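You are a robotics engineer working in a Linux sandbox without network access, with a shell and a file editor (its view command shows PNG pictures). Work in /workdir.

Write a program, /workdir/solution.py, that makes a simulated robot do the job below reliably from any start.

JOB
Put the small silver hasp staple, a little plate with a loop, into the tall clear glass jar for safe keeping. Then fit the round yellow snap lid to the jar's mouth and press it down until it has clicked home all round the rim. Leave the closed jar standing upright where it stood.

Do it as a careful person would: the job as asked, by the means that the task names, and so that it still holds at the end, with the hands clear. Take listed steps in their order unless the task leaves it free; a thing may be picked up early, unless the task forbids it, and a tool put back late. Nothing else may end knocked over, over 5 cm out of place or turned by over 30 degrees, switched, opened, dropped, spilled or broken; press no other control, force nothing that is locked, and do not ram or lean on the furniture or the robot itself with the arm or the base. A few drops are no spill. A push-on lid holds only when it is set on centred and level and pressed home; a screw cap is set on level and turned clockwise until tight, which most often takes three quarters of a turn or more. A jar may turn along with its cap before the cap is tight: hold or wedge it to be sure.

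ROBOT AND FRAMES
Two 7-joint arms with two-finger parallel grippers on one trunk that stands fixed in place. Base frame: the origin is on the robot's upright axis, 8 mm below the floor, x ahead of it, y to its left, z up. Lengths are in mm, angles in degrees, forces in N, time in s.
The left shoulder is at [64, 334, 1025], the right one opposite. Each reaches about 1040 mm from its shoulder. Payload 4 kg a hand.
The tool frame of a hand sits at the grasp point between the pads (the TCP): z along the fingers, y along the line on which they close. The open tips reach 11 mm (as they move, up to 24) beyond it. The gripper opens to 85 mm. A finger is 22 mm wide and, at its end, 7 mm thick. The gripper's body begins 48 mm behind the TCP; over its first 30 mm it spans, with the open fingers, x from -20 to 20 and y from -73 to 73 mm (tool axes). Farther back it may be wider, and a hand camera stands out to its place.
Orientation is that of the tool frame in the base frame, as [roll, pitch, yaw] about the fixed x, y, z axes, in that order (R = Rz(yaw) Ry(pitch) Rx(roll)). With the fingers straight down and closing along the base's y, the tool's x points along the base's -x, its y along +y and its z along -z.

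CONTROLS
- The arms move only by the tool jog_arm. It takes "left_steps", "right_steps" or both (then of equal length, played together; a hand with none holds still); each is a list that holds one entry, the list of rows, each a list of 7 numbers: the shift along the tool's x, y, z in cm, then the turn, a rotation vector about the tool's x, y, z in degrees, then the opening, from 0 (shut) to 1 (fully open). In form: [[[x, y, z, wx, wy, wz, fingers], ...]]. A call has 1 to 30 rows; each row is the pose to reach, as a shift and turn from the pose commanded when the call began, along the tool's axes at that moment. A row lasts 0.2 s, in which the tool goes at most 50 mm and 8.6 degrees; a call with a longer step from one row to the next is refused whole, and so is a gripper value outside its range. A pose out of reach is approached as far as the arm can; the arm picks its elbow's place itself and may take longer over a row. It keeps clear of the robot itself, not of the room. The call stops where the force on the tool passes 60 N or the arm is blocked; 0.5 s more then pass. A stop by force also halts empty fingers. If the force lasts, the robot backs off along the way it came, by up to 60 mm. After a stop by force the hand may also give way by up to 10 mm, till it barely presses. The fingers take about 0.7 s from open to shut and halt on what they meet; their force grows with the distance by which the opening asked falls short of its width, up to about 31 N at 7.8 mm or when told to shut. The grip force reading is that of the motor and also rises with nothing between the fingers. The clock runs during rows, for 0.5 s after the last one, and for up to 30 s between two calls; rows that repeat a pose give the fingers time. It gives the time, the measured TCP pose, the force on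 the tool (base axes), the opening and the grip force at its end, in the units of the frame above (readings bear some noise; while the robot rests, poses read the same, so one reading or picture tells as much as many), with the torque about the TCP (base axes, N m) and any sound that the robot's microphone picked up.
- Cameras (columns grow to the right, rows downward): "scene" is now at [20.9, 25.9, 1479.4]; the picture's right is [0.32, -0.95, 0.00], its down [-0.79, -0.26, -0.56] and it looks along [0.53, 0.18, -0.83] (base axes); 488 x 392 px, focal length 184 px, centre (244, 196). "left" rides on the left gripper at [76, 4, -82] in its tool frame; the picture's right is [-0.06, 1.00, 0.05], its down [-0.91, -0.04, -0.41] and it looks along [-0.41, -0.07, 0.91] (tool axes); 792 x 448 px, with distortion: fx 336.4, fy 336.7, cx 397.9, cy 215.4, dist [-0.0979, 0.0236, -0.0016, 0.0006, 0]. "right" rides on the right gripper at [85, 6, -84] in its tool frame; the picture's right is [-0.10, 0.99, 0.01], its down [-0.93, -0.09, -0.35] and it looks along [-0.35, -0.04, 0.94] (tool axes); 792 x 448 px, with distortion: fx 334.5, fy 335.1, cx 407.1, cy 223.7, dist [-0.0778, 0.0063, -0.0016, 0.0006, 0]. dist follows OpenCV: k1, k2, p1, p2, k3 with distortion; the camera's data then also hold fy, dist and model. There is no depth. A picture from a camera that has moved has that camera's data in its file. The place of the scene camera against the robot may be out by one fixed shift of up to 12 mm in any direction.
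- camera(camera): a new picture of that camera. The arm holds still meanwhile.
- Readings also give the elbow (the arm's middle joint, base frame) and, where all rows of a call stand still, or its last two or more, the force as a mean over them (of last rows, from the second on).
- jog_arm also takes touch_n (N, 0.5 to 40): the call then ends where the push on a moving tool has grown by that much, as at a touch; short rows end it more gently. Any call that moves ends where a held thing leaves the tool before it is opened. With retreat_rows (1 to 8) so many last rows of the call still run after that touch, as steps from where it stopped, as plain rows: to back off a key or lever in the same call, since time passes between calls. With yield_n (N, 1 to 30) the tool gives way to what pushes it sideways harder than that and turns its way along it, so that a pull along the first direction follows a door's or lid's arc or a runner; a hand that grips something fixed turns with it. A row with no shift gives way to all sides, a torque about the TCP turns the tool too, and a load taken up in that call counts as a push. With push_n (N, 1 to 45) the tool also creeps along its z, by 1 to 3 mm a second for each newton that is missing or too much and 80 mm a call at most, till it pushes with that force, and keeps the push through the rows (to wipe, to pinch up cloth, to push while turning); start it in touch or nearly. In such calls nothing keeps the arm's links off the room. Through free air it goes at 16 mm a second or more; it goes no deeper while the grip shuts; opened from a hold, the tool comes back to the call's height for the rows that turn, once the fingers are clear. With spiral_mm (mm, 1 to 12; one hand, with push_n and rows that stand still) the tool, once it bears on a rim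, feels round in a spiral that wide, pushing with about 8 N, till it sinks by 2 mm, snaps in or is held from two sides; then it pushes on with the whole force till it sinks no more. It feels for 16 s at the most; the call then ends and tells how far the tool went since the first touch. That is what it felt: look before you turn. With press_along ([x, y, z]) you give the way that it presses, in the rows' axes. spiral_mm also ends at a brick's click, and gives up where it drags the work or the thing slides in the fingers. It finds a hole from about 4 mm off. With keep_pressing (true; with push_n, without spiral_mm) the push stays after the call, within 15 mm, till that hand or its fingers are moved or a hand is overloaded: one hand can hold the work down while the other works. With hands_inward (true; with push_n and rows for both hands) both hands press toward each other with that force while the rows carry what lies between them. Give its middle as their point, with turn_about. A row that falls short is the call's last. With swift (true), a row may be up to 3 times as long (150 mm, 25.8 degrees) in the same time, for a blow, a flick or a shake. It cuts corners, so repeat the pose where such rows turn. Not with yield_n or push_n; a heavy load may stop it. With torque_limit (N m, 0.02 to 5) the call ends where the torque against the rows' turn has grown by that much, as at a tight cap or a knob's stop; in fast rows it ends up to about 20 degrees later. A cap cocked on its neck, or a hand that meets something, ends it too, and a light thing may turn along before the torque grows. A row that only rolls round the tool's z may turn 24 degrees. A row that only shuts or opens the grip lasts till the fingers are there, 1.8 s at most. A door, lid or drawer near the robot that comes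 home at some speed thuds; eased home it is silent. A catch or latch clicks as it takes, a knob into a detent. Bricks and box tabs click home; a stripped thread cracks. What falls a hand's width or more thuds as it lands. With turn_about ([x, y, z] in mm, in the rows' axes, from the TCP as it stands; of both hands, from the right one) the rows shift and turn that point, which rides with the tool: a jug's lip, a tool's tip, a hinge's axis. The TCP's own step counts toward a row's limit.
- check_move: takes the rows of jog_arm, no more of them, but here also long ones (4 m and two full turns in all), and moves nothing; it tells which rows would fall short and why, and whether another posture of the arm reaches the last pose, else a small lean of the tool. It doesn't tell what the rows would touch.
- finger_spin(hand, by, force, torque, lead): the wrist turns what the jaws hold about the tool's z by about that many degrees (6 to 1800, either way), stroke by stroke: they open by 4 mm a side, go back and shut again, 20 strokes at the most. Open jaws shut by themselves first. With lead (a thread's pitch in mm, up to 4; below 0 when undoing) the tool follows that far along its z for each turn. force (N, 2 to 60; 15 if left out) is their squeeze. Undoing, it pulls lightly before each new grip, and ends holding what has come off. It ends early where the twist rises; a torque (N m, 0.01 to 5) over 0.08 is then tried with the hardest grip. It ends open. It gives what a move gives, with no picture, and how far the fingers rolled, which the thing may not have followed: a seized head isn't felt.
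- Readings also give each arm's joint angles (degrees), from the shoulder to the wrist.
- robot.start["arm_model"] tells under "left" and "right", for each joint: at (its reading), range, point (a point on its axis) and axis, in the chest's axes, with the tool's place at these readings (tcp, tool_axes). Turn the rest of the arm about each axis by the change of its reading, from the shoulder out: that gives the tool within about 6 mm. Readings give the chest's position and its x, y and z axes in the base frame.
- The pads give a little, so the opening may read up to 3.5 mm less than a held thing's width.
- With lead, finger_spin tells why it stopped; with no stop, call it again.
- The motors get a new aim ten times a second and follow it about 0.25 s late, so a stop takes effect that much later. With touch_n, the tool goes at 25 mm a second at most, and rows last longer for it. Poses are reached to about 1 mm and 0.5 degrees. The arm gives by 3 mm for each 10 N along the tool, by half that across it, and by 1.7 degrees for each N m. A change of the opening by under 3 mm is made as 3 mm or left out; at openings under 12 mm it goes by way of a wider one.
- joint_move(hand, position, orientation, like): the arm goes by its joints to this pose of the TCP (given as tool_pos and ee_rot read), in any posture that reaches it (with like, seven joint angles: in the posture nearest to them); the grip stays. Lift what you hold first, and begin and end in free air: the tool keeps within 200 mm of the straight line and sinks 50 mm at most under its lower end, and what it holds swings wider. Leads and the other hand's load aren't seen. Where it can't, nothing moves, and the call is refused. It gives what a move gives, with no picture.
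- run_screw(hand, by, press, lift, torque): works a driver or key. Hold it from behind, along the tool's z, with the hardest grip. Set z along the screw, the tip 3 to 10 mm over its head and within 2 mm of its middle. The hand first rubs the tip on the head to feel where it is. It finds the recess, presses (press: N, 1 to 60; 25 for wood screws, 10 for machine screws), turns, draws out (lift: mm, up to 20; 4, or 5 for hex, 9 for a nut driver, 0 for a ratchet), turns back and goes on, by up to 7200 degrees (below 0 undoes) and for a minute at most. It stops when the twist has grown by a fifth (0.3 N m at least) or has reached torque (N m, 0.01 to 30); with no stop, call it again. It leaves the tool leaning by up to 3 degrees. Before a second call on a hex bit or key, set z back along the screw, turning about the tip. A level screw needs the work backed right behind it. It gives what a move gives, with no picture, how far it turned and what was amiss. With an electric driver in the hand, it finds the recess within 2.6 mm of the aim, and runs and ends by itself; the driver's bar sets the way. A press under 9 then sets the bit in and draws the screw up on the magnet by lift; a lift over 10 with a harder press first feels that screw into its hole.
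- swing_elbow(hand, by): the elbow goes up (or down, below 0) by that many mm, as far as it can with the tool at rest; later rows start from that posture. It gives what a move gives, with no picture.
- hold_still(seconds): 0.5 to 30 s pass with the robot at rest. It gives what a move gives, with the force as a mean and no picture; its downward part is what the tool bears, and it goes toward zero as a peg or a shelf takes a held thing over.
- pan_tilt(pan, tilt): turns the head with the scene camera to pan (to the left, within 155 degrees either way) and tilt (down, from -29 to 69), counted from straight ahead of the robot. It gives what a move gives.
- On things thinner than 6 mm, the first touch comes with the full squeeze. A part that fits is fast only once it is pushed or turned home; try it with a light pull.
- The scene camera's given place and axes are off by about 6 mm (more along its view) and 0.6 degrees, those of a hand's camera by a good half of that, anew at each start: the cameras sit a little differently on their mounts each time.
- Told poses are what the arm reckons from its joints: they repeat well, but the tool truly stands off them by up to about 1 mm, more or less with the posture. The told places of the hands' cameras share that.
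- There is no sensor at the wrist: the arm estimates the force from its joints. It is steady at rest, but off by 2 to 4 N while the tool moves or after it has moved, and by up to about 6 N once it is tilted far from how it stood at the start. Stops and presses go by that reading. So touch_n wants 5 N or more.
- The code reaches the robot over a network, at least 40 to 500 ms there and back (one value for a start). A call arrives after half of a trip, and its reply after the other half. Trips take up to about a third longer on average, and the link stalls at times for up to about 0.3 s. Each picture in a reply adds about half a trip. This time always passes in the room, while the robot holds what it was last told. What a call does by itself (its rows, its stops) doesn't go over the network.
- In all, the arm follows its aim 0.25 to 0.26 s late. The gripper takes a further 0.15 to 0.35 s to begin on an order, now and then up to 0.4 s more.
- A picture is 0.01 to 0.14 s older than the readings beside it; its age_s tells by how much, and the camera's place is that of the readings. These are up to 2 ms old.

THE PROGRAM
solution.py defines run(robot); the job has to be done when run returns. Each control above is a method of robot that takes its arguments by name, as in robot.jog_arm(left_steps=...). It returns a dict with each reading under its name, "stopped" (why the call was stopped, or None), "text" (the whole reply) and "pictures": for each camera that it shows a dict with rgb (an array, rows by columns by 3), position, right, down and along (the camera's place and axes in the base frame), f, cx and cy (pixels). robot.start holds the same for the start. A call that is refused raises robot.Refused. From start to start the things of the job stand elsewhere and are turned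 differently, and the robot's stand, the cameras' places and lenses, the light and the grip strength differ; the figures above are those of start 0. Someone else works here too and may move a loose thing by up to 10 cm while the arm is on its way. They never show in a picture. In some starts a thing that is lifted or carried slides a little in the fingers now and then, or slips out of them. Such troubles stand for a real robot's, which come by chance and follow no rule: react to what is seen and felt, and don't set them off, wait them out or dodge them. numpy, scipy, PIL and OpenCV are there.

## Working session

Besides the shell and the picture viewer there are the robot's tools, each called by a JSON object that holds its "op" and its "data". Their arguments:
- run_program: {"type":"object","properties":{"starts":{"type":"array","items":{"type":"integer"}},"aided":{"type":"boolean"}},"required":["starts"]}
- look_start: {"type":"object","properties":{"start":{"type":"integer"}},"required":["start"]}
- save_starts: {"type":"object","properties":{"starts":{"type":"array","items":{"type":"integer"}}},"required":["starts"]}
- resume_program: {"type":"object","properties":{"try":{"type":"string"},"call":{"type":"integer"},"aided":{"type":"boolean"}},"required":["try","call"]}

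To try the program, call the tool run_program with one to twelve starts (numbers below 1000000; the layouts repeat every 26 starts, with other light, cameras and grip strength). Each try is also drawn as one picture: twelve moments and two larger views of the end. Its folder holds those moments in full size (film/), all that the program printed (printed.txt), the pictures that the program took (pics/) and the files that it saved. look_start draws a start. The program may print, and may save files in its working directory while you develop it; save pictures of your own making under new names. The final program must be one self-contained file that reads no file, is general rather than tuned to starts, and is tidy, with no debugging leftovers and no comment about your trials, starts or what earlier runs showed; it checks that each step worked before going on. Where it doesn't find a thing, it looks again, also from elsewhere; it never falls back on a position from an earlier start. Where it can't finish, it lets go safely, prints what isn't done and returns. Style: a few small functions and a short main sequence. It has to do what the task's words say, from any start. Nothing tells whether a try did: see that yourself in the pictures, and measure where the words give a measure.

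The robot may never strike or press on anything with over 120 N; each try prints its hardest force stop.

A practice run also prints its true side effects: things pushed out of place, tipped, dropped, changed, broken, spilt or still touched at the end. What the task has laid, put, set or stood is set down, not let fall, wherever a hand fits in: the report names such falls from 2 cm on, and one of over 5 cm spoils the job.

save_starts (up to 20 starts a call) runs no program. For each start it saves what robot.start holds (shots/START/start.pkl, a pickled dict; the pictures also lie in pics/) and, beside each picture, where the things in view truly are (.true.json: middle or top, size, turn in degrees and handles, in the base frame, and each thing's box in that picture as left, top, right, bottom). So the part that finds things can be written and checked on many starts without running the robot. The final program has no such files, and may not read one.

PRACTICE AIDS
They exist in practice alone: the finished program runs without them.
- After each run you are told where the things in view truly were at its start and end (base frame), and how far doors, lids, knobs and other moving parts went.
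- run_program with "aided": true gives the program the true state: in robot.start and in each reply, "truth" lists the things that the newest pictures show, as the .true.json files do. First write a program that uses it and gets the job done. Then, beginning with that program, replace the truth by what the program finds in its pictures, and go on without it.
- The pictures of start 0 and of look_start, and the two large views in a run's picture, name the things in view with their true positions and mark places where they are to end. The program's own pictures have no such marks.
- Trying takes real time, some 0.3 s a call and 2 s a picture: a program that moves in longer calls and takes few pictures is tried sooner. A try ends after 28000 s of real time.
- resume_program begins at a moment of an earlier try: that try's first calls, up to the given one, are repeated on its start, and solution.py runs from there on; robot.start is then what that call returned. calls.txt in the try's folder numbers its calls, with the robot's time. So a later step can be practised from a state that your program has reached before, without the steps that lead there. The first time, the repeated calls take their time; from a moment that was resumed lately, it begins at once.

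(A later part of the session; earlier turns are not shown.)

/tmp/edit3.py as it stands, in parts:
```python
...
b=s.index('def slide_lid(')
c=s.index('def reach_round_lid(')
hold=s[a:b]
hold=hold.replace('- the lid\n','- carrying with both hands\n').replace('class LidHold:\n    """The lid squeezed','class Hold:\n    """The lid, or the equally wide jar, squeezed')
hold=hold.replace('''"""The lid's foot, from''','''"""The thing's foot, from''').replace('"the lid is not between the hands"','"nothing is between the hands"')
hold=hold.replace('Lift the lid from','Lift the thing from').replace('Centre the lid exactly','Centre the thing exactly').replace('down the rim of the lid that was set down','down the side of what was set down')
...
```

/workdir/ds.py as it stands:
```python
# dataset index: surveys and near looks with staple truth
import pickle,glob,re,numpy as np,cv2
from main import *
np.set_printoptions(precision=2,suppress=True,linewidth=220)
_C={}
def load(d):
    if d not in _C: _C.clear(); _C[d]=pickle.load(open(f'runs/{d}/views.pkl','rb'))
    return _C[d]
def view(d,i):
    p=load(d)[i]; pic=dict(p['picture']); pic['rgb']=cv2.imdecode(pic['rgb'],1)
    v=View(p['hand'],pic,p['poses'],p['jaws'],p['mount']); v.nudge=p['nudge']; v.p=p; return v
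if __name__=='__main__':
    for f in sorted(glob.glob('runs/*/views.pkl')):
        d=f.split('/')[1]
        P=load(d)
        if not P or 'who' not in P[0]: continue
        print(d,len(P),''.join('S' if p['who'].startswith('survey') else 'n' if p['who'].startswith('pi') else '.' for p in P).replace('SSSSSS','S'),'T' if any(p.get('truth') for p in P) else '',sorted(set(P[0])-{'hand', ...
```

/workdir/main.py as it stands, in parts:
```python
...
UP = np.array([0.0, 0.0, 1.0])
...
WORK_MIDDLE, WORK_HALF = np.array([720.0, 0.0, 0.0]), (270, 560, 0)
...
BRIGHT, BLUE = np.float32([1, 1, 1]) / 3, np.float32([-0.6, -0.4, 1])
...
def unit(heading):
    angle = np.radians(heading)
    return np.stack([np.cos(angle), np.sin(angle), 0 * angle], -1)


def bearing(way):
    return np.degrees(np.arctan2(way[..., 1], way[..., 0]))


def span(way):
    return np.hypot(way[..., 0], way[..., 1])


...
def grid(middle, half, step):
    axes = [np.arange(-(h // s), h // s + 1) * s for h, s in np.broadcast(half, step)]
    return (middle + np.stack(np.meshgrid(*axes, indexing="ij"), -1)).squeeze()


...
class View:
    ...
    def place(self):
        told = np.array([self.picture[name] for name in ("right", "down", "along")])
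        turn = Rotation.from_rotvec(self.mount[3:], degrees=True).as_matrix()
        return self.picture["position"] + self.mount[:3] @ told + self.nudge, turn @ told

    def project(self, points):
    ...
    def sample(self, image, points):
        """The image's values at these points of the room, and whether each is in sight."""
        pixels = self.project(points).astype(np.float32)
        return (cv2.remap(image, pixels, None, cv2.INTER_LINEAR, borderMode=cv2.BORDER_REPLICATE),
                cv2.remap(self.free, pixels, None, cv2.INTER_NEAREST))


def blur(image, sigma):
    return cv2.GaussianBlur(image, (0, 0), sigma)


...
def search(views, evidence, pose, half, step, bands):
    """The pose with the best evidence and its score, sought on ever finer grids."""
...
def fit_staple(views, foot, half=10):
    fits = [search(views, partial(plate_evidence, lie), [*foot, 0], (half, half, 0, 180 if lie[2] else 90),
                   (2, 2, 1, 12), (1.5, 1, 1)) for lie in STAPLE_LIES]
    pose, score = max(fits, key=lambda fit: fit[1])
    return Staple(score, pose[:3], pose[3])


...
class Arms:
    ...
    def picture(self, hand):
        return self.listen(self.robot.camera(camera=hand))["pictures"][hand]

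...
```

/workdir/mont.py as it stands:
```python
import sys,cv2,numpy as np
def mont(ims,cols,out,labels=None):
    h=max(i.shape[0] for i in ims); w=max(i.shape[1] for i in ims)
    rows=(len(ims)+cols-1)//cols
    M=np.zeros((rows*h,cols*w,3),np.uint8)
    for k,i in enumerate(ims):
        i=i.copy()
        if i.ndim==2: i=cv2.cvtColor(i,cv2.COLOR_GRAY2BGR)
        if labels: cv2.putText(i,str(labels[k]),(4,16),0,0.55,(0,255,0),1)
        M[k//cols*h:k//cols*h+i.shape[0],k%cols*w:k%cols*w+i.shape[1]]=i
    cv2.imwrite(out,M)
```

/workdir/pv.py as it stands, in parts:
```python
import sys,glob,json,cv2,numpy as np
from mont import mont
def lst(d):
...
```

```bash
cd /workdir && cat >> ds.py <<'EOF'
from mont import mont
def surveys():
    S=pickle.load(open('tmp/S.pkl','rb'))
    for s in S:
        t=s['truth']
        s['kind']=('jar' if s.get('dropped') else 'unk') if t is None else 'floor' if t[0][2]<700 else 'jar' if span(t[0]-s['jar'])<48 else 'stale' if t[0][2]>s['bench']+20 else 'bench'
        s['name']=s['run'].replace('_start',':')+'/'+str(s['last'])
    return S
def sviews(s): return [view(s['run'],i) for i in range(s['last']-5,s['last']+1)]
def crop(v,p,mm=35,txt='',size=150,marks=None):
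    p=np.array(p,float); u=v.project(p); eye,ax=v.place(); h=mm*v.picture['f']/((p-eye)@ax[2]); k=size/2/h
    M=np.array([[k,0,size/2-k*u[0]],[0,k,size/2-k*u[1]]])
    im=cv2.warpAffine(v.picture['rgb'][...,::-1].copy(),M,(size,size),flags=cv2.INTER_CUBIC)
    if marks is not None:
        for q in v.project(marks): cv2.circle(im,((M@[*q,1])).round().astype(int).tolist(),1,(0,0,255),-1)
    cv2.putText(im,txt,(2,12),0,0.4,(0,255,255)); return im
EOF
python3 - <<'EOF'
import re
s=open('/workdir/ds.py').read()
a=s.index("if __name__"); b=s.index("from mont")
open('/workdir/ds.py','w').write(s[:a]+s[b:])
EOF
cat > t71.py <<'EOF'
from ds import *
ims=[]
for s in surveys():
    t=s.get('near_truth')
    if 'near' in s and t and t[1]>30 and t[0][2]>700:
        v=view(s['run'],s['near']); foot=np.r_[t[0][:2],s['bench']]
        if np.linalg.norm(v.place()[0]-foot)>260: continue
        f=fit_staple([v],foot)
        ims.append(crop(v,t[0],32,f"{s['name']} {t[1]:.0f} {f.score:.2f}",200))
mont(ims,7,'tmp/a.png')
EOF
python3 t71.py
```

```text
(no output)
```

View /workdir/tmp/a.png

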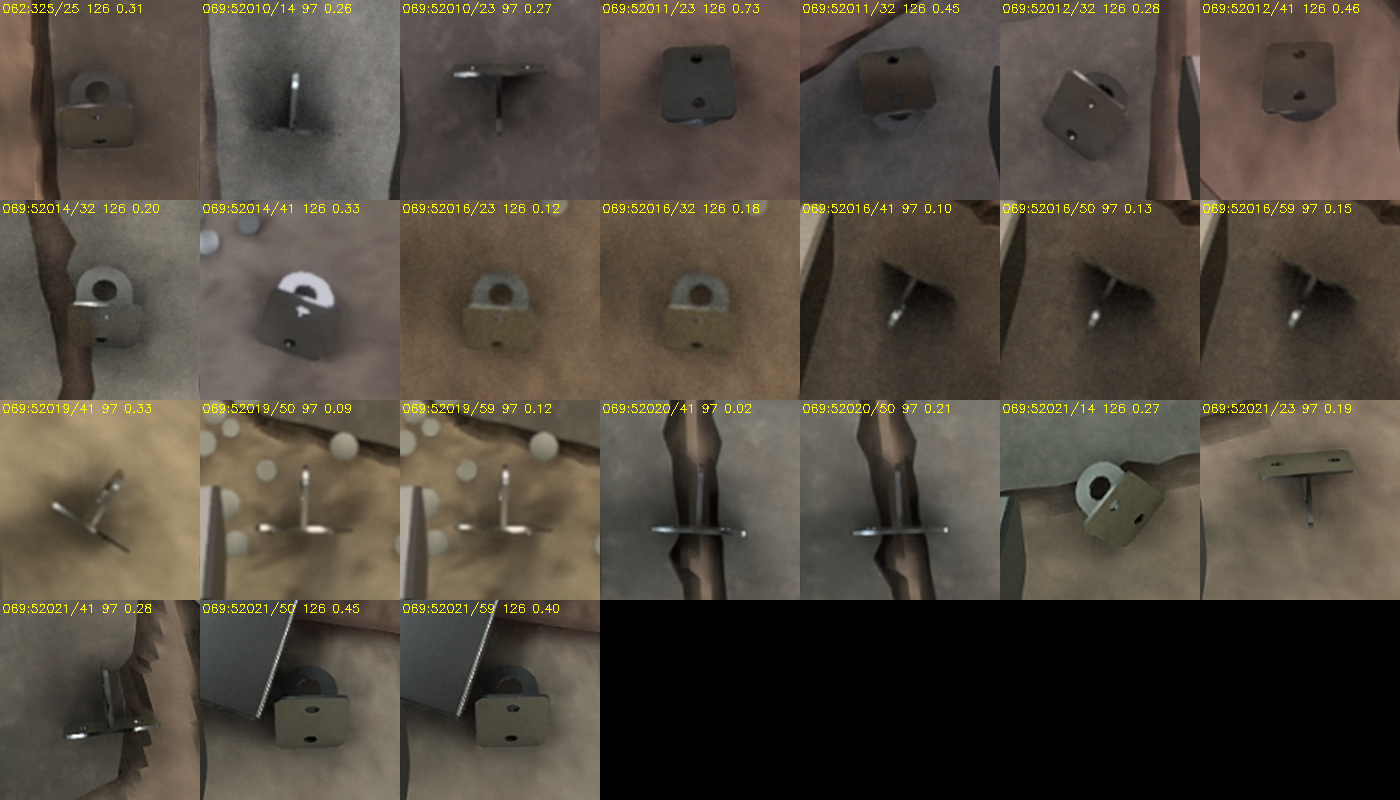

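```bash
cd /workdir && cat > om.py <<'EOF'
from ds import *
def staple_outline(spin,tilt,piece=3):
    along=lambda a,b,n: np.linspace(a,b,n+1)
    lines=[along((-12,y,1),(12,y,1),6) for y in (-11,11)]+[along((x,-8,1),(x,8,1),4) for x in (-15,15)]
    ring=unit(np.arange(0,361,30))[:,[2,0,1]]
    lines+=[13*UP+9*np.vstack([(0,1,-1),(0,1,-.5),ring[:7],(0,-1,-.5),(0,-1,-1)]),13*UP+4*ring[::2]]
    P=np.vstack([np.stack([l[:-1],l[1:]],1) for l in lines])@Rotation.from_euler('zx',[spin,tilt],degrees=True).as_matrix().T
    return P+(0.5-P[...,2].min())*UP
OUT=[staple_outline(*l) for l in ((0,0),(90,126),(0,97))]
def edges(v,s1=0.7,s2=1.0,eps=0.02,kb=1.5):
    im=blur(v.colour@np.c_[BRIGHT,kb*BLUE].astype(np.float32),s1)
    gy,gx=np.gradient(im,axis=(0,1))
    J=blur(np.stack([gy**2-gx**2,-2*gx*gy,gx**2+gy**2],-1).sum(2),s2)
    v.edges=J[...,:2]/(J[...,2:]+eps**2); return v
def pieces(outline,view,poses):
    c,s=unit(poses[:,3]),unit(poses[:,3]+90)
    pts=poses[:,None,None,:3]+outline[...,:1]*c[:,None,None]+outline[...,1:2]*s[:,None,None]+outline[...,2:]*UP
    px=view.project(pts).astype(np.float32); mid=px.mean(2); d=px[:,:,1]-px[:,:,0]
    e=cv2.remap(view.edges,mid,None,cv2.INTER_LINEAR); free=cv2.remap(view.free,mid,None,cv2.INTER_NEAREST)
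    L=np.hypot(d[...,0],d[...,1])+1e-6
    return (e[...,0]*(d[...,0]**2-d[...,1]**2)+e[...,1]*2*d[...,0]*d[...,1])/L**2,L,free
def ev(outline,view,poses,band):
    e,L,free=pieces(outline,view,poses)
    return (e*L*free).sum(1)/L.sum(1),free.mean(1)
def fit2(views,foot,half=10,ev=ev):
    fits=[(*search(views,partial(ev,o),[*foot,0],(half,half,0,180 if k else 90),(2,2,1,12),(1,1,1)),k) for k,o in enumerate(OUT)]
    pose,score,k=max(fits,key=lambda f:f[1]); return score,pose,k
def marks(pose,k):
    o=OUT[k].reshape(-1,3); return pose[:3]+o[:,:1]*unit(pose[3])+o[:,1:2]*unit(pose[3]+90)+o[:,2:]*UP
EOF
cat > t72.py <<'EOF'
from om import *
import time
ims=[]
for s in surveys():
    t=s.get('near_truth')
    if 'near' in s and t and t[0][2]>700 and (t[1]>30 or s['run'][:3]=='069' and s['last']==5):
        v=edges(view(s['run'],s['near'])); foot=np.r_[t[0][:2],s['bench']]
        if np.linalg.norm(v.place()[0]-foot)>260: continue
        t0=time.time(); sc,pose,k=fit2([v],foot,14); dt=time.time()-t0
        fl=max(fit2([v],foot+o,10)[0] for o in 45*unit(bearing(v.p['poses'][v.p['hand']][1][:,2])+np.array([-50,0,50])))
        ims.append(crop(v,t[0],32,f"{t[1]:.0f} {(0,126,97)[k]} {sc:.2f} false {fl:.2f}",190,marks(pose,k)))
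print(dt)
mont(ims,8,'tmp/a.png')
EOF
python3 t72.py
```

```text
0.18314719200134277
```

View /workdir/tmp/a.png

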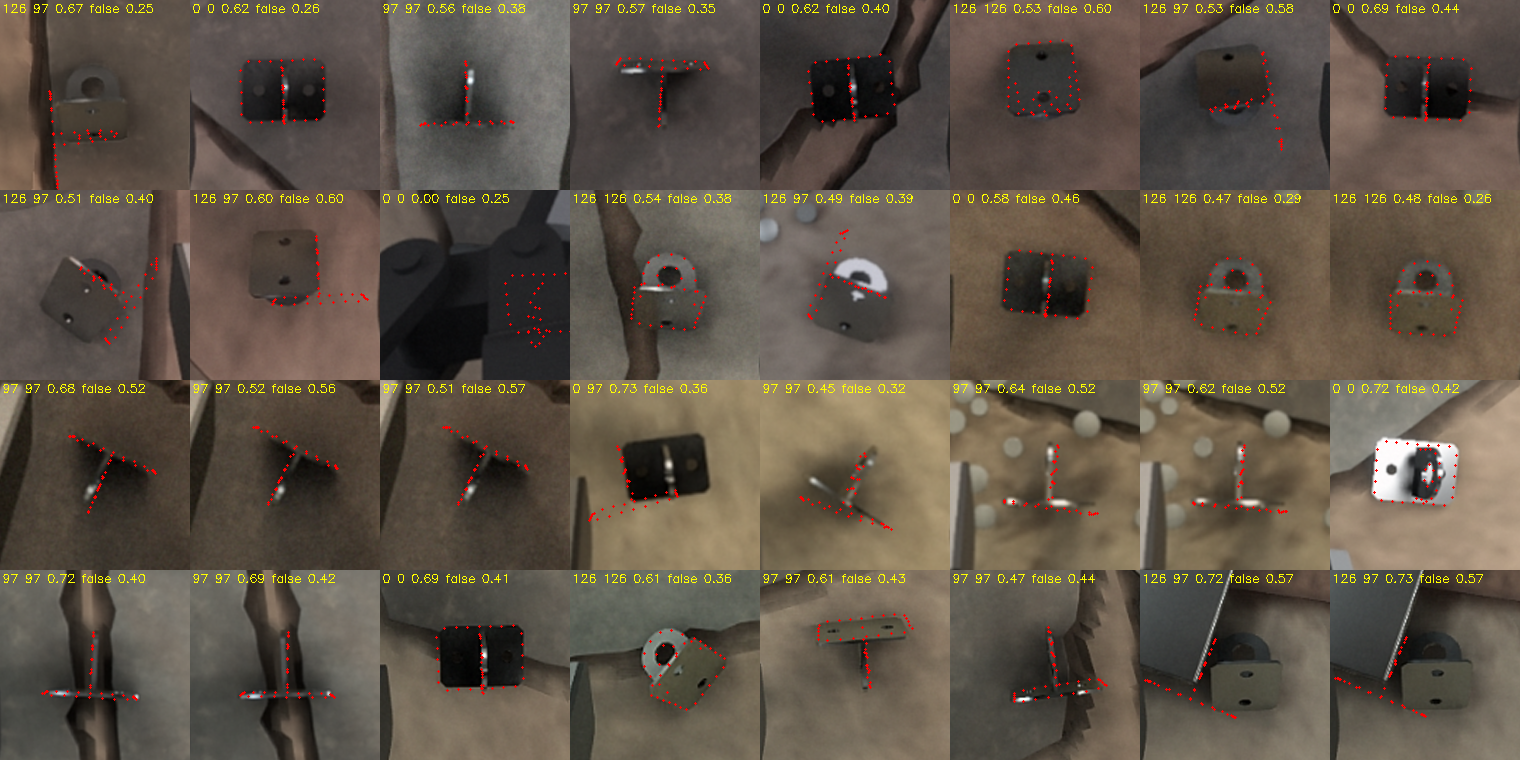

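```bash
cd /workdir && cat >> om.py <<'EOF'

def edge_volume(views,middle,half,step=2,pw=0):
    """tensor volume [h][x,y,3,3]"""
    vol=[];seen=None
    for h in np.arange(1,28,step):
        pts=grid(middle+h*UP,half,step); Q=0;W=0
        for v in views:
            px=v.project(pts); 
            if h==1:
                J=np.stack([v.project(pts+10*UP+a)-v.project(pts+10*UP) for a in np.eye(3)],-1)
                z=(J[...,0,:]+1j*J[...,1,:]).astype(np.complex64)
                z/=np.sqrt((abs(z)**2).sum(-1,keepdims=True)/2)
                v.zz=z[...,[0,1,2,0,0,1]]*z[...,[0,1,2,1,2,2]]
            px=px.astype(np.float32)
            e=cv2.remap(v.edges,px,None,cv2.INTER_LINEAR); free=cv2.remap(v.free,px,None,cv2.INTER_NEAREST)[...,None]
            e*=free
            Q=Q+e[...,:1]*v.zz.real+e[...,1:]*v.zz.imag; W=W+free
        vol.append(Q/(W+0.15*len(views)+pw))
    return vol
def sweep(views,middle,half,step=2,pw=0,dy=12):
    vol=edge_volume(views,middle,np.add(half,(26,26,0)),step,pw); m=int(26//step); X,Y=vol[0].shape[:2]
    out=[];lab=[]
    for k,o in enumerate(OUT):
        for yaw in range(0,360 if k else 180,dy):
            P=o@Rotation.from_euler('z',yaw,degrees=True).as_matrix().T
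            t=P[:,1]-P[:,0]; t/=np.linalg.norm(t,axis=1,keepdims=True); tt=(t[:,[0,1,2,0,0,1]]*t[:,[0,1,2,1,2,2]]*[1,1,1,2,2,2]).astype(np.float32)
            idx=np.round((P.mean(1)-UP)/step).astype(int)
            out.append(sum(vol[h][m+i:X-m+i,m+j:Y-m+j]@w for (i,j,h),w in zip(idx,tt))/len(tt)); lab.append((k,yaw))
    out=np.array(out); return out.max(0),np.array(lab)[out.argmax(0)],grid(middle,half,step)
EOF
cat > t73.py <<'EOF'
from om import *
import time
ims=[]
for s in surveys():
    t=s['truth']
    if s['run'][:3] in('066','067') and s['last']<12 or s['name'] in ('069:52016/38','069:52019/47','069:52020/38','069:52016/20','069:52021/47','069:52014/29'):
        V=[edges(v) for v in sviews(s)]; t0=time.time()
        M,L,G=sweep(V,WORK_MIDDLE+s['bench']*UP,WORK_HALF)
        tp=t[0] if t else np.array([716,110,0]); near=span(G-tp)<20; far=span(G-tp)>35
        print(s['name'],t and t[1],round(time.time()-t0,1),M[near].max().round(2),L[near][M[near].argmax()],M[far].max().round(2),G[far][M[far].argmax()],L[far][M[far].argmax()])
        ims.append(cv2.resize(np.clip(M[::-1,::-1]*700,0,255).astype(np.uint8),None,fx=.8,fy=.8))
mont(ims,3,'tmp/a.png')
EOF
python3 t73.py
```

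```text
066:52010/5 0.0 1.7 0.14 [ 0 48] 0.23 [628.    92.   776.23] [  2 276]
066:52010/11 0.0 1.7 0.14 [  2 216] 0.23 [630.    94.   775.27] [  2 276]
067:52019/5 97.0 1.8 0.26 [  2 312] 0.24 [644.     8.   785.25] [  2 276]
067:52019/11 97.0 1.7 0.25 [  2 312] 0.24 [ 662.   -332.    784.66] [  2 276]
```

View /workdir/tmp/a.png

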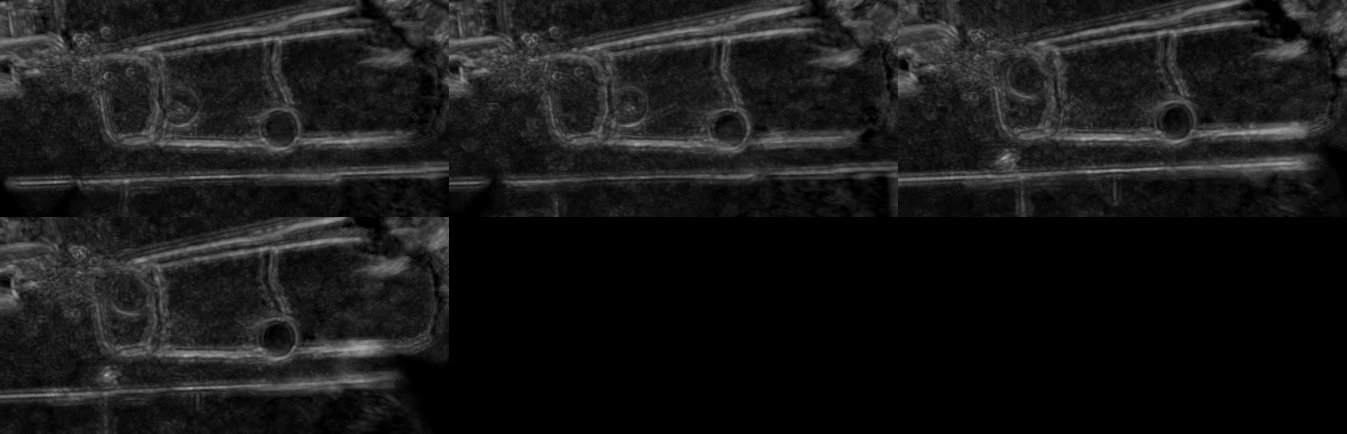

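```bash
cd /workdir && cat >> om.py <<'EOF'
GR=np.cumsum([6,6,4,4,5,5])
def groups(views,middle,half,step=2,pw=0,dy=12):
    vol=edge_volume(views,middle,np.add(half,(26,26,0)),step,pw); m=int(26//step); X,Y=vol[0].shape[:2]
    for k,o in enumerate(OUT):
        for yaw in range(0,360 if k else 180,dy):
            P=o@Rotation.from_euler('z',yaw,degrees=True).as_matrix().T
            t=P[:,1]-P[:,0]; t/=np.linalg.norm(t,axis=1,keepdims=True); tt=(t[:,[0,1,2,0,0,1]]*t[:,[0,1,2,1,2,2]]*[1,1,1,2,2,2]).astype(np.float32)
            idx=np.round((P.mean(1)-UP)/step).astype(int)
            e=[vol[h][m+i:X-m+i,m+j:Y-m+j]@w for (i,j,h),w in zip(idx,tt)]
            yield k,yaw,np.array([np.mean(g,0) for g in np.split(np.array(e),GR)])
def bench_set():
    S=surveys(); B=[s for s in S if s['kind']=='bench' and s['truth'][3]>=s['last']-5]
    return [s for s in S if s['kind']=='bench' and s['truth'][1]>30]+[s for s in B if s['truth'][1]<30][::3]
def pmap(f,L):
    import multiprocessing as mp
    cv2.setNumThreads(1)
    with mp.Pool(2) as p: return p.map(f,L,2)
EOF
cat > t74.py <<'EOF'
from om import *
import sys
kw=eval(sys.argv[1])
VAR=dict(mean=lambda g:g.mean(0),min3=lambda g:np.min([g[:2].mean(0),g[2:4].mean(0),g[4:].mean(0)],0),min6=lambda g:g[:6].min(0),ms=lambda g:g[:6].mean(0)-g[:6].std(0),
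  ms7=lambda g:g.mean(0)-g.std(0),ms5=lambda g:(lambda h:h.mean(0)-h.std(0))(np.array([*g[:4],g[4:].mean(0)])))
def one(s):
    V=[edges(v,**kw) for v in sviews(s)]; mid=WORK_MIDDLE+s['bench']*UP; G=grid(mid,WORK_HALF,2); M={n:-1 for n in VAR}
    for k,yaw,g in groups(V,mid,WORK_HALF):
        for n,f in VAR.items(): M[n]=np.maximum(M[n],f(g))
    d=span(G-s['truth'][0]); return [(m[d<16].max(),m[d>35].max()) for m in M.values()]
B=bench_set(); R=np.array(pmap(one,B)); print(len(B),kw)
for i,n in enumerate(VAR):
    r=R[:,i,0]/R[:,i,1]; o=np.argsort(r)
    print(n,'true',np.percentile(R[:,i,0],[0,10,50]),'false',np.percentile(R[:,i,1],[50,90,100]),'miss',(r<1).sum(),np.median(r).round(2),[(B[j]['name'],int(B[j]['truth'][1]),round(float(r[j]),2)) for j in o[:4]])
EOF
export OMP_NUM_THREADS=1 OPENBLAS_NUM_THREADS=1; time python3 t74.py "{}"
```

```text
Traceback (most recent call last):
  File "/workdir/t74.py", line 11, in <module>
    B=bench_set(); R=np.array(pmap(one,B)); print(len(B),kw)
  File "/workdir/om.py", line 70, in bench_set
    S=surveys(); B=[s for s in S if s['kind']=='bench' and s['truth'][3]>=s['last']-5]
                                                           ^^^^^^^^^^^^^^^^^^^^^^^^^^
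TypeError: '>=' not supported between instances of 'NoneType' and 'int'

real	0m0.536s
user	0m0.410s
sys	0m0.052s
```

```bash
cd /workdir && sed -i "s/ and s\['truth'\]\[3\]>=s\['last'\]-5\]/]/" om.py; export OMP_NUM_THREADS=1 OPENBLAS_NUM_THREADS=1; time python3 t74.py "{}"
```

```text
70 {}
mean true [0.07 0.17 0.29] false [0.25 0.27 0.3 ] miss 21 1.16 [('069:52010/32', 97, 0.28), ('069:52020/50', 97, 0.61), ('069:52020/41', 97, 0.62), ('069:52019/41', 97, 0.66)]
min3 true [0.05 0.13 0.17] false [0.16 0.18 0.22] miss 30 1.09 [('069:52010/32', 97, 0.3), ('069:52019/59', 97, 0.62), ('069:52016/50', 97, 0.64), ('052:129/65', 0, 0.65)]
min6 true [0.04 0.09 0.15] false [0.13 0.15 0.17] miss 29 1.17 [('069:52010/32', 97, 0.3), ('069:52016/50', 97, 0.37), ('069:52020/41', 97, 0.43), ('069:52020/50', 97, 0.52)]
ms true [0.05 0.1  0.19] false [0.14 0.16 0.18] miss 15 1.32 [('069:52010/32', 97, 0.36), ('069:52016/50', 97, 0.46), ('069:52016/41', 97, 0.52), ('069:52020/50', 97, 0.55)]
ms7 true [0.04 0.08 0.15] false [0.12 0.14 0.17] miss 23 1.29 [('069:52010/32', 97, 0.29), ('069:52016/50', 97, 0.51), ('069:52016/59', 97, 0.58), ('069:52016/41', 97, 0.61)]
ms5 true [0.04 0.11 0.22] false [0.17 0.19 0.22] miss 17 1.22 [('069:52010/32', 97, 0.23), ('069:52020/41', 97, 0.47), ('069:52019/50', 97, 0.49), ('069:52020/50', 97, 0.49)]
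real	1m34.574s
user	2m56.777s
sys	0m2.819s
```

```bash
cd /workdir && sed -i "s/        s\['name'\]=s\['run'\].replace('_start',':')+'\/'+str(s\['last'\])/&\n        if s['name'] in ('069:52010\/32',): s['kind']='floor'/" ds.py && cat >> om.py <<'EOF'
def details(views,middle,half,step=2,h=0):
    points=grid(middle+h*UP,half,step); D=[];Sn=[]
    for v in views:
        flat,free=v.sample(blur(v.colour@np.c_[BRIGHT,BLUE].astype(np.float32),0.7),points)
        coarse=ndimage.median_filter(blur(flat,1)[1::3,1::3],(11,11,1))
        D.append(flat-cv2.resize(coarse,flat.shape[1::-1])); Sn.append(cv2.erode(free,np.ones((9,9)))[...,None])
    return np.array(D),np.array(Sn),points
EOF
cat > t75.py <<'EOF'
from om import *
ims=[];cr=[]
for s in surveys():
    t=s['truth']
    if s['name'] in ('069:52016/50','069:52020/41','069:52019/41','069:52019/59','067:52019/5','066:52010/5'):
        V=sviews(s); cr+=[crop(v,t[0],40,s['name'] if v is V[0] else '',110) for v in V]
        D,W,G=details(V,WORK_MIDDLE+s['bench']*UP,WORK_HALF)
        D=np.array([blur(d,1) for d in D])
        mean=(D*W).sum(0)/(W.sum(0)+1e-6); ch=(abs(D-mean)*W).sum(0)/(W.sum(0)+.5)
        im=cv2.cvtColor(np.clip(ch[...,0]*1500,0,255).astype(np.uint8),cv2.COLOR_GRAY2BGR); i,j=np.unravel_index(span(G-t[0]).argmin(),G.shape[:2]); cv2.circle(im,(int(j),int(i)),20,(0,0,255))
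        ims.append(im[::-1,::-1])
mont(ims,2,'tmp/b.png'); mont(cr,12,'tmp/c.png'); mont([cv2.imread('tmp/b.png'),cv2.imread('tmp/c.png')],1,'tmp/a.png'); cv2.imwrite('tmp/a.png',cv2.imread('tmp/a.png')[:813+330])
EOF
python3 t75.py
```

```text
(no output)
```

View /workdir/tmp/a.png

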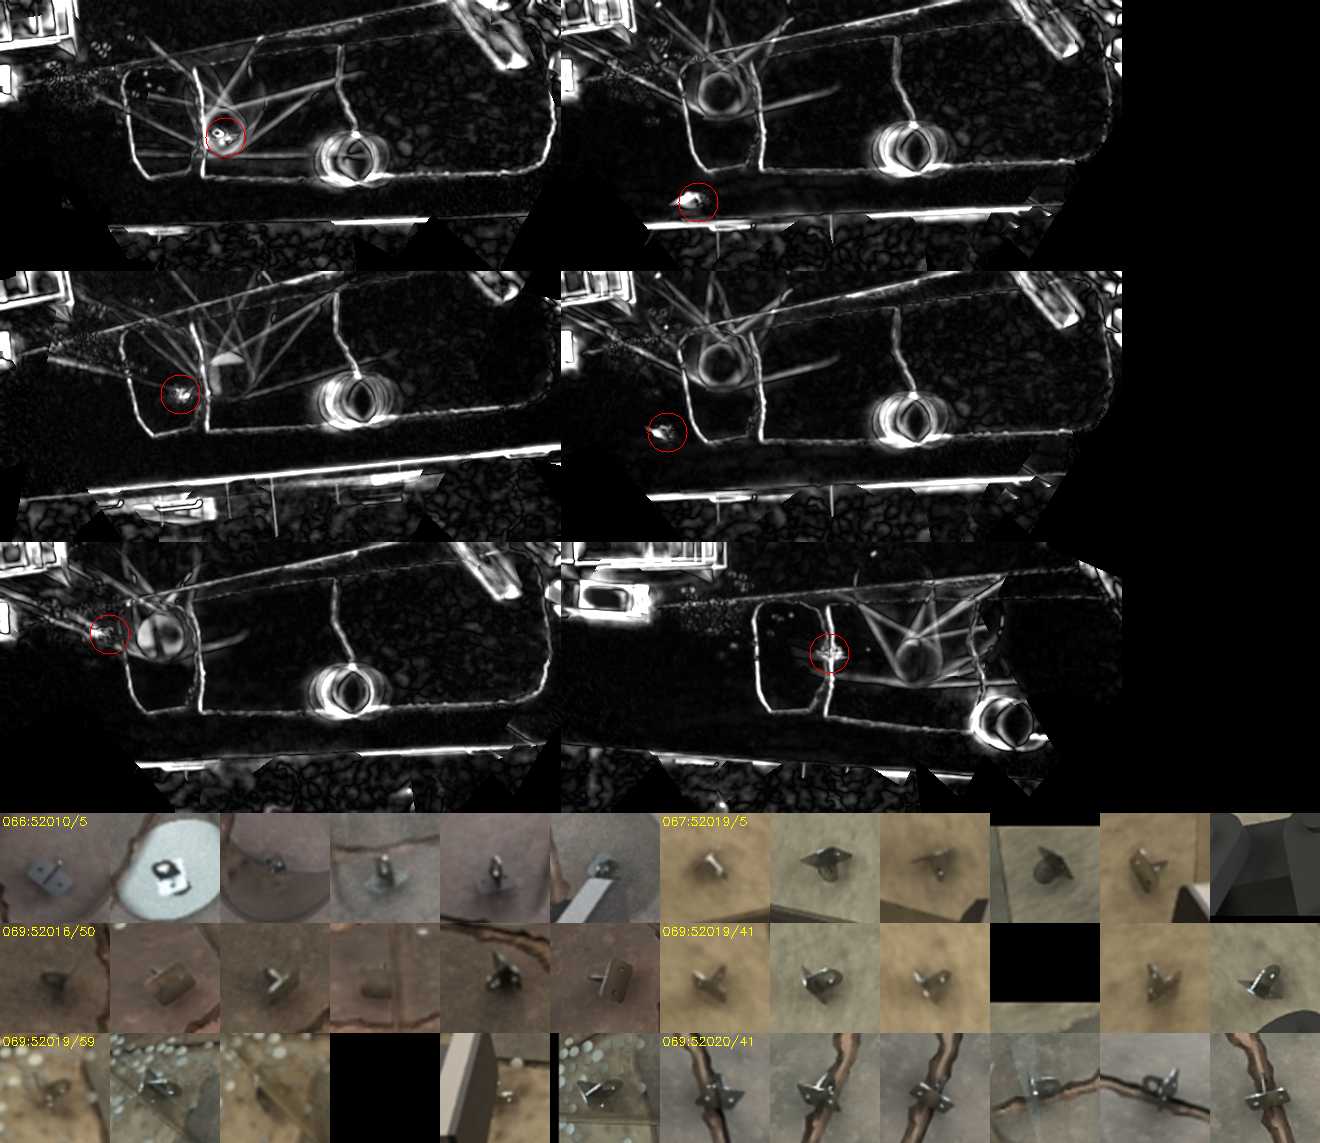

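```bash
cd /workdir && df -h . | tail -1; free -g | head -2; export OMP_NUM_THREADS=1 OPENBLAS_NUM_THREADS=1; sed -i 's/^B=bench_set();/B=bench_set()[::2];/' t74.py; for kw in "dict(s1=0.5,s2=0.7)" "dict(eps=0.04)" "dict(eps=0.01)" "dict(kb=3)" "dict(s1=0.5,s2=0.7,eps=0.04)"; do python3 t74.py "$kw" | grep -v 'min\|ms7' | cut -c1-220; done
```

```text
/dev/vda        252G  9.7G   72G  12% /
               total        used        free      shared  buff/cache   available
Mem:               3           0           2           0           0           3
35 {'s1': 0.5, 's2': 0.7}
mean true [0.17 0.2  0.32] false [0.25 0.27 0.28] miss 8 1.28 [('069:52020/50', 97, 0.65), ('069:52019/41', 97, 0.7), ('069:52019/59', 97, 0.82), ('067:52019/23', 97, 0.84)]
ms true [0.08 0.13 0.21] false [0.15 0.16 0.18] miss 7 1.38 [('069:52016/50', 97, 0.5), ('069:52019/59', 97, 0.72), ('069:52020/50', 97, 0.75), ('067:52019/23', 97, 0.81)]
ms5 true [0.11 0.14 0.24] false [0.17 0.19 0.2 ] miss 7 1.32 [('069:52019/59', 97, 0.67), ('069:52020/50', 97, 0.69), ('069:52016/50', 97, 0.76), ('069:52010/23', 97, 0.78)]
35 {'eps': 0.04}
mean true [0.15 0.17 0.26] false [0.23 0.25 0.27] miss 11 1.17 [('069:52020/50', 97, 0.58), ('069:52019/41', 97, 0.69), ('069:52019/59', 97, 0.69), ('069:52016/50', 97, 0.72)]
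ms true [0.05 0.1  0.18] false [0.11 0.13 0.16] miss 7 1.66 [('069:52016/50', 97, 0.44), ('069:52019/59', 97, 0.65), ('069:52020/50', 97, 0.72), ('062:325/25', 126, 0.91)]
ms5 true [0.08 0.12 0.21] false [0.15 0.16 0.19] miss 8 1.36 [('069:52020/50', 97, 0.48), ('069:52019/59', 97, 0.65), ('069:52016/50', 97, 0.66), ('069:52010/23', 97, 0.8)]
35 {'eps': 0.01}
mean true [0.16 0.2  0.3 ] false [0.26 0.29 0.3 ] miss 12 1.15 [('069:52020/50', 97, 0.63), ('069:52019/41', 97, 0.64), ('069:52016/50', 97, 0.68), ('069:52019/59', 97, 0.69)]
ms true [0.08 0.12 0.2 ] false [0.17 0.19 0.21] miss 11 1.12 [('069:52016/50', 97, 0.43), ('069:52020/50', 97, 0.48), ('069:52019/59', 97, 0.48), ('067:52019/23', 97, 0.65)]
ms5 true [0.08 0.13 0.23] false [0.2  0.21 0.23] miss 11 1.13 [('069:52020/50', 97, 0.47), ('069:52019/59', 97, 0.52), ('069:52016/50', 97, 0.6), ('069:52019/41', 97, 0.62)]
35 {'kb': 3}
mean true [0.16 0.18 0.3 ] false [0.25 0.27 0.29] miss 8 1.23 [('069:52020/50', 97, 0.62), ('069:52019/41', 97, 0.63), ('069:52019/59', 97, 0.67), ('067:52019/23', 97, 0.75)]
ms true [0.07 0.11 0.19] false [0.14 0.16 0.19] miss 7 1.23 [('069:52016/50', 97, 0.52), ('069:52020/50', 97, 0.52), ('069:52019/59', 97, 0.6), ('067:52019/23', 97, 0.74)]
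ms5 true [0.06 0.12 0.23] false [0.17 0.19 0.2 ] miss 7 1.31 [('069:52020/50', 97, 0.38), ('069:52019/59', 97, 0.5), ('069:52016/50', 97, 0.64), ('069:52019/41', 97, 0.65)]
35 {'s1': 0.5, 's2': 0.7, 'eps': 0.04}
mean true [0.16 0.19 0.29] false [0.24 0.25 0.26] miss 9 1.26 [('069:52020/50', 97, 0.64), ('069:52019/41', 97, 0.76), ('069:52019/59', 97, 0.81), ('069:52016/50', 97, 0.83)]
ms true [0.07 0.12 0.2 ] false [0.12 0.14 0.16] miss 4 1.62 [('069:52016/50', 97, 0.57), ('069:52019/59', 97, 0.77), ('069:52010/23', 97, 0.88), ('069:52020/50', 97, 0.93)]
ms5 true [0.09 0.13 0.22] false [0.15 0.16 0.19] miss 7 1.47 [('069:52019/59', 97, 0.69), ('069:52020/50', 97, 0.71), ('069:52016/50', 97, 0.83), ('069:52010/23', 97, 0.84)]
```

```bash
cd /workdir && mkdir -p tmp/maps && cat > t76.py <<'EOF'
from om import *
def one(s):
    D,W,G=details(sviews(s),WORK_MIDDLE+s['bench']*UP,WORK_HALF)
    mean=(D*W).sum(0)/(W.sum(0)+1e-6); ch=(abs(D-mean)*W).sum(0)/(W.sum(0)+.5)
    rms=np.sqrt((np.minimum(abs(D-mean),0.4)**2*W).sum(0)/(W.sum(0)+.5))
    np.save('tmp/maps/'+s['name'].replace('/','_'),np.dstack([mean,ch,rms,W.sum(0)]).astype(np.float16))
pmap(one,[s for s in surveys() if s['kind'] in('bench','jar','floor')])
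EOF
export OMP_NUM_THREADS=1 OPENBLAS_NUM_THREADS=1; time python3 t76.py
cat >> om.py <<'EOF'
def maps(s): return np.moveaxis(np.load('tmp/maps/'+s['name'].replace('/','_')+'.npy').astype(np.float32),-1,0)
def spot(m,sig,k=1):
    a,b=np.gradient(blur(np.ascontiguousarray(m),sig)); aa,ab=np.gradient(a); bb=np.gradient(b,axis=1)
    return (-(aa+bb)-k*np.hypot(aa-bb,2*ab))*sig**2
EOF
cat > t77.py <<'EOF'
from om import *
exec(open('var.py').read())
def one(s):
    mb,mu,cb,cu,rb,ru,W=maps(s); G=grid(WORK_MIDDLE,WORK_HALF,2); d=span(G-s['truth'][0]); out=[]
    ok=span(G-s['lid'])>60 if 'lid' in s else span(G-s['tlid'][0])>60
    for f in VAR.values():
        b=f(mb,mu,cb,cu,rb,ru)*ok; pk=b==ndimage.maximum_filter(b,15); t=b[pk&(d<16)]
        out.append(((b[pk&(d>=16)]>t.max()).sum(),t.max()/b[pk&(d>30)].max(),d[pk&(d<16)][t.argmax()]) if len(t) else (99,0,16))
    return out
B=[s for s in surveys() if s['kind']=='bench']; R=np.array(pmap(one,B)); side=np.array([s['truth'][1]>30 for s in B])
for i,n in enumerate(VAR):
    o=np.argsort(-R[:,i,0])
    print(n,'flat',np.percentile(R[~side,i,0],[50,90,98,100]).round(),'side',np.percentile(R[side,i,0],[50,75,90,100]).round(),'d',np.percentile(R[:,i,2],[50,95]).round(),[(B[j]['name'],int(R[j,i,0])) for j in o[:4]])
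EOF
cat > var.py <<'EOF'
met=lambda mb,mu,cb,o=0: np.sqrt(np.clip(mu+o,0,0.2)*np.minimum(cb+0.2*abs(mb),0.3))
VAR={'old':lambda mb,mu,cb,cu,rb,ru:(lambda m:blur(m,3)-1.5*blur(m,12))(met(mb,mu,cb))}
for sg in (4,6):
  VAR[f'ch{sg}']=lambda mb,mu,cb,cu,rb,ru,sg=sg:spot(np.minimum(cb,0.15),sg)
  VAR[f'chm{sg}']=lambda mb,mu,cb,cu,rb,ru,sg=sg:spot(np.minimum(cb+0.3*abs(mb),0.2),sg)
  VAR[f'dark{sg}']=lambda mb,mu,cb,cu,rb,ru,sg=sg:spot(np.clip(-mb,0,0.4),sg)
  VAR[f'dch{sg}']=lambda mb,mu,cb,cu,rb,ru,sg=sg:spot(np.clip(cb-0.4*mb,0,0.25),sg)
  VAR[f'dchb{sg}']=lambda mb,mu,cb,cu,rb,ru,sg=sg:spot(np.clip(cb-0.3*mb+mu,0,0.25),sg)
  VAR[f'chb{sg}']=lambda mb,mu,cb,cu,rb,ru,sg=sg:spot(np.clip(cb+mu,0,0.2),sg)
  VAR[f'met{sg}']=lambda mb,mu,cb,cu,rb,ru,sg=sg:spot(met(mb,mu,cb,0.04),sg)
EOF
time python3 t77.py
```

```text
old flat [0. 0. 2. 3.] side [22. 48. 99. 99.] d [ 2. 13.] [('067:52019/17', 99), ('069:52019/59', 99), ('069:52020/41', 99), ('069:52021/59', 99)]
ch4 flat [ 0.  3.  9. 18.] side [ 32.  99.  99. 190.] d [ 9. 16.] [('067:52019/17', 190), ('067:52019/23', 99), ('069:52012/32', 99), ('069:52011/32', 99)]
chm4 flat [ 0.  4.  8. 10.] side [ 5. 10. 48. 99.] d [ 8. 13.] [('069:52012/32', 99), ('067:52019/5', 99), ('067:52019/11', 99), ('069:52021/50', 26)]
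dark4 flat [  4.  99. 226. 371.] side [ 2.  5.  7. 99.] d [ 6. 16.] [('051:129/5', 371), ('051:129/11', 339), ('052:129/47', 325), ('017:4/5', 99)]
dch4 flat [ 0.  3.  7. 10.] side [ 5. 10. 55. 99.] d [ 8. 14.] [('067:52019/23', 99), ('067:52019/5', 99), ('067:52019/11', 99), ('069:52021/50', 36)]
dchb4 flat [ 0.  5.  9. 13.] side [ 4. 11. 99. 99.] d [ 8. 14.] [('067:52019/23', 99), ('067:52019/11', 99), ('067:52019/17', 99), ('069:52019/59', 99)]
chb4 flat [ 2.  7. 14. 18.] side [ 14.  61.  99. 282.] d [ 9. 15.] [('067:52019/17', 282), ('067:52019/23', 99), ('069:52010/23', 99), ('067:52019/5', 99)]
met4 flat [0. 2. 2. 3.] side [12. 30. 99. 99.] d [ 6. 13.] [('069:52014/32', 99), ('069:52010/23', 99), ('067:52019/17', 99), ('069:52019/59', 99)]
ch6 flat [ 0.  2. 59. 99.] side [ 9. 99. 99. 99.] d [ 3. 16.] [('017:12/5', 99), ('042:71/5', 99), ('047:71/5', 99), ('067:52019/11', 99)]
chm6 flat [ 0.  1.  4. 99.] side [ 0.  2. 26. 99.] d [ 4. 14.] [('042:71/14', 99), ('067:52019/23', 99), ('062:325/25', 99), ('069:52021/59', 30)]
dark6 flat [   6.   99.  193. 1947.] side [ 0.  1.  5. 35.] d [ 6. 16.] [('042:1003/5', 1947), ('049:129/38', 195), ('049:129/20', 194), ('049:129/44', 192)]
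dch6 flat [ 0.  2.  4. 10.] side [ 0.  2. 69. 99.] d [ 4. 12.] [('062:325/25', 99), ('067:52019/23', 99), ('069:52021/50', 99), ('069:52021/59', 56)]
dchb6 flat [0. 2. 4. 6.] side [ 0. 14. 99. 99.] d [ 3. 11.] [('067:52019/5', 99), ('067:52019/11', 99), ('067:52019/23', 99), ('067:52019/17', 99)]
chb6 flat [0. 1. 4. 6.] side [ 4. 32. 99. 99.] d [ 2. 15.] [('067:52019/5', 99), ('067:52019/11', 99), ('067:52019/23', 99), ('067:52019/17', 99)]
met6 flat [0. 0. 1. 1.] side [ 8. 99. 99. 99.] d [ 2. 16.] [('067:52019/5', 99), ('067:52019/17', 99), ('067:52019/23', 99), ('069:52014/32', 99)]
real	1m25.147s
user	2m29.267s
sys	0m14.422s

real	0m7.391s
user	0m13.083s
sys	0m0.725s
```

```bash
cd /workdir && cat > var.py <<'EOF'
met=lambda mb,mu,cb,o=0: np.sqrt(np.clip(mu+o,0,0.2)*np.minimum(cb+0.2*abs(mb),0.3))
P=lambda x:np.maximum(x,0)
VAR={}
for sg in (5,6,7):
  VAR[f'dark{sg}']=lambda mb,mu,cb,cu,rb,ru,sg=sg:spot(np.clip(-mb,0,0.3),sg)
  VAR[f'max{sg}']=lambda mb,mu,cb,cu,rb,ru,sg=sg:np.maximum(spot(np.clip(-mb,0,0.3),sg),1.5*spot(met(mb,mu,cb,0.04),sg))
  VAR[f'sum{sg}']=lambda mb,mu,cb,cu,rb,ru,sg=sg:spot(np.clip(-mb,0,0.3)+1.5*met(mb,mu,cb,0.04),sg)
  VAR[f'abs{sg}']=lambda mb,mu,cb,cu,rb,ru,sg=sg:spot(np.minimum(abs(mb)+0.5*cb+P(mu),0.35),sg)
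  VAR[f'geo{sg}']=lambda mb,mu,cb,cu,rb,ru,sg=sg:spot(np.sqrt(np.minimum(abs(mb)+2*P(mu),0.35)*np.minimum(cb,0.15)),sg)
  VAR[f'geod{sg}']=lambda mb,mu,cb,cu,rb,ru,sg=sg:spot(np.sqrt(np.minimum(P(-mb)+2*P(mu),0.35)*np.minimum(cb+0.3*abs(mb),0.2)),sg)
EOF
export OMP_NUM_THREADS=1 OPENBLAS_NUM_THREADS=1; python3 t77.py
```

```text
dark5 flat [   6.   99.  161. 2312.] side [ 0.  2.  8. 99.] d [ 6. 16.] [('053:129/11', 2312), ('051:129/11', 2285), ('049:129/50', 168), ('049:129/20', 152)]
max5 flat [0. 3. 4. 5.] side [ 0.  2.  8. 19.] d [3. 9.] [('069:52021/50', 19), ('069:52012/32', 11), ('062:325/25', 9), ('067:52019/5', 8)]
sum5 flat [0. 1. 5. 6.] side [ 0.  3.  8. 14.] d [4. 9.] [('069:52021/50', 14), ('069:52012/32', 13), ('067:52019/11', 10), ('067:52019/23', 7)]
abs5 flat [ 0.  2.  5. 99.] side [0. 0. 2. 7.] d [ 4. 12.] [('048:4102/14', 99), ('042:71/23', 8), ('069:52021/50', 7), ('017:12/5', 5)]
geo5 flat [0. 1. 2. 3.] side [ 1.  7. 99. 99.] d [ 4. 14.] [('067:52019/5', 99), ('067:52019/11', 99), ('067:52019/23', 99), ('067:52019/17', 99)]
geod5 flat [0. 4. 7. 8.] side [ 0.  2. 10. 99.] d [ 4. 11.] [('062:325/25', 99), ('069:52012/32', 13), ('069:52021/50', 13), ('051:129/56', 8)]
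dark6 flat [  7.  99. 196. 203.] side [ 0.  1.  4. 99.] d [ 7. 16.] [('049:129/20', 203), ('049:129/38', 198), ('047:1003/5', 197), ('049:129/44', 194)]
max6 flat [0. 1. 4. 6.] side [ 0.  1.  4. 20.] d [2. 9.] [('069:52021/50', 20), ('069:52010/5', 6), ('069:52021/59', 6), ('069:52012/32', 6)]
sum6 flat [0. 1. 4. 4.] side [ 1.  1.  5. 99.] d [3. 9.] [('069:52021/50', 99), ('069:52021/59', 10), ('069:52012/32', 7), ('051:129/65', 4)]
abs6 flat [0. 2. 3. 5.] side [0. 0. 1. 9.] d [ 3. 11.] [('069:52021/50', 9), ('042:71/23', 5), ('042:71/14', 4), ('042:4102/5', 3)]
geo6 flat [0. 0. 2. 2.] side [ 0.  4. 99. 99.] d [ 2. 15.] [('067:52019/5', 99), ('067:52019/11', 99), ('067:52019/23', 99), ('067:52019/17', 99)]
geod6 flat [0. 2. 5. 6.] side [ 0.  1.  3. 12.] d [4. 9.] [('069:52021/59', 12), ('069:52012/32', 9), ('069:52021/50', 8), ('069:52020/5', 6)]
dark7 flat [  7.  99. 122. 145.] side [ 0.  1.  4. 99.] d [ 7. 16.] [('052:129/20', 145), ('042:1003/5', 130), ('052:129/74', 126), ('052:129/65', 118)]
max7 flat [0. 1. 4. 7.] side [ 1.  1.  4. 12.] d [2. 9.] [('069:52021/50', 12), ('069:52021/59', 11), ('069:52010/5', 7), ('069:52012/32', 5)]
sum7 flat [0. 2. 4. 4.] side [ 1.  1.  3. 99.] d [ 3. 11.] [('069:52021/50', 99), ('069:52021/59', 12), ('069:52012/32', 4), ('051:129/11', 4)]
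abs7 flat [0. 2. 5. 5.] side [ 0.  0.  1. 11.] d [ 3. 11.] [('069:52021/50', 11), ('069:52021/59', 7), ('017:10/23', 5), ('017:8/5', 5)]
geo7 flat [0. 0. 2. 2.] side [ 1. 26. 99. 99.] d [ 3. 14.] [('067:52019/5', 99), ('067:52019/11', 99), ('067:52019/23', 99), ('067:52019/17', 99)]
geod7 flat [0. 2. 4. 5.] side [0. 0. 1. 6.] d [ 4. 10.] [('069:52012/32', 6), ('051:129/56', 5), ('017:10/23', 4), ('069:52021/5', 4)]
```

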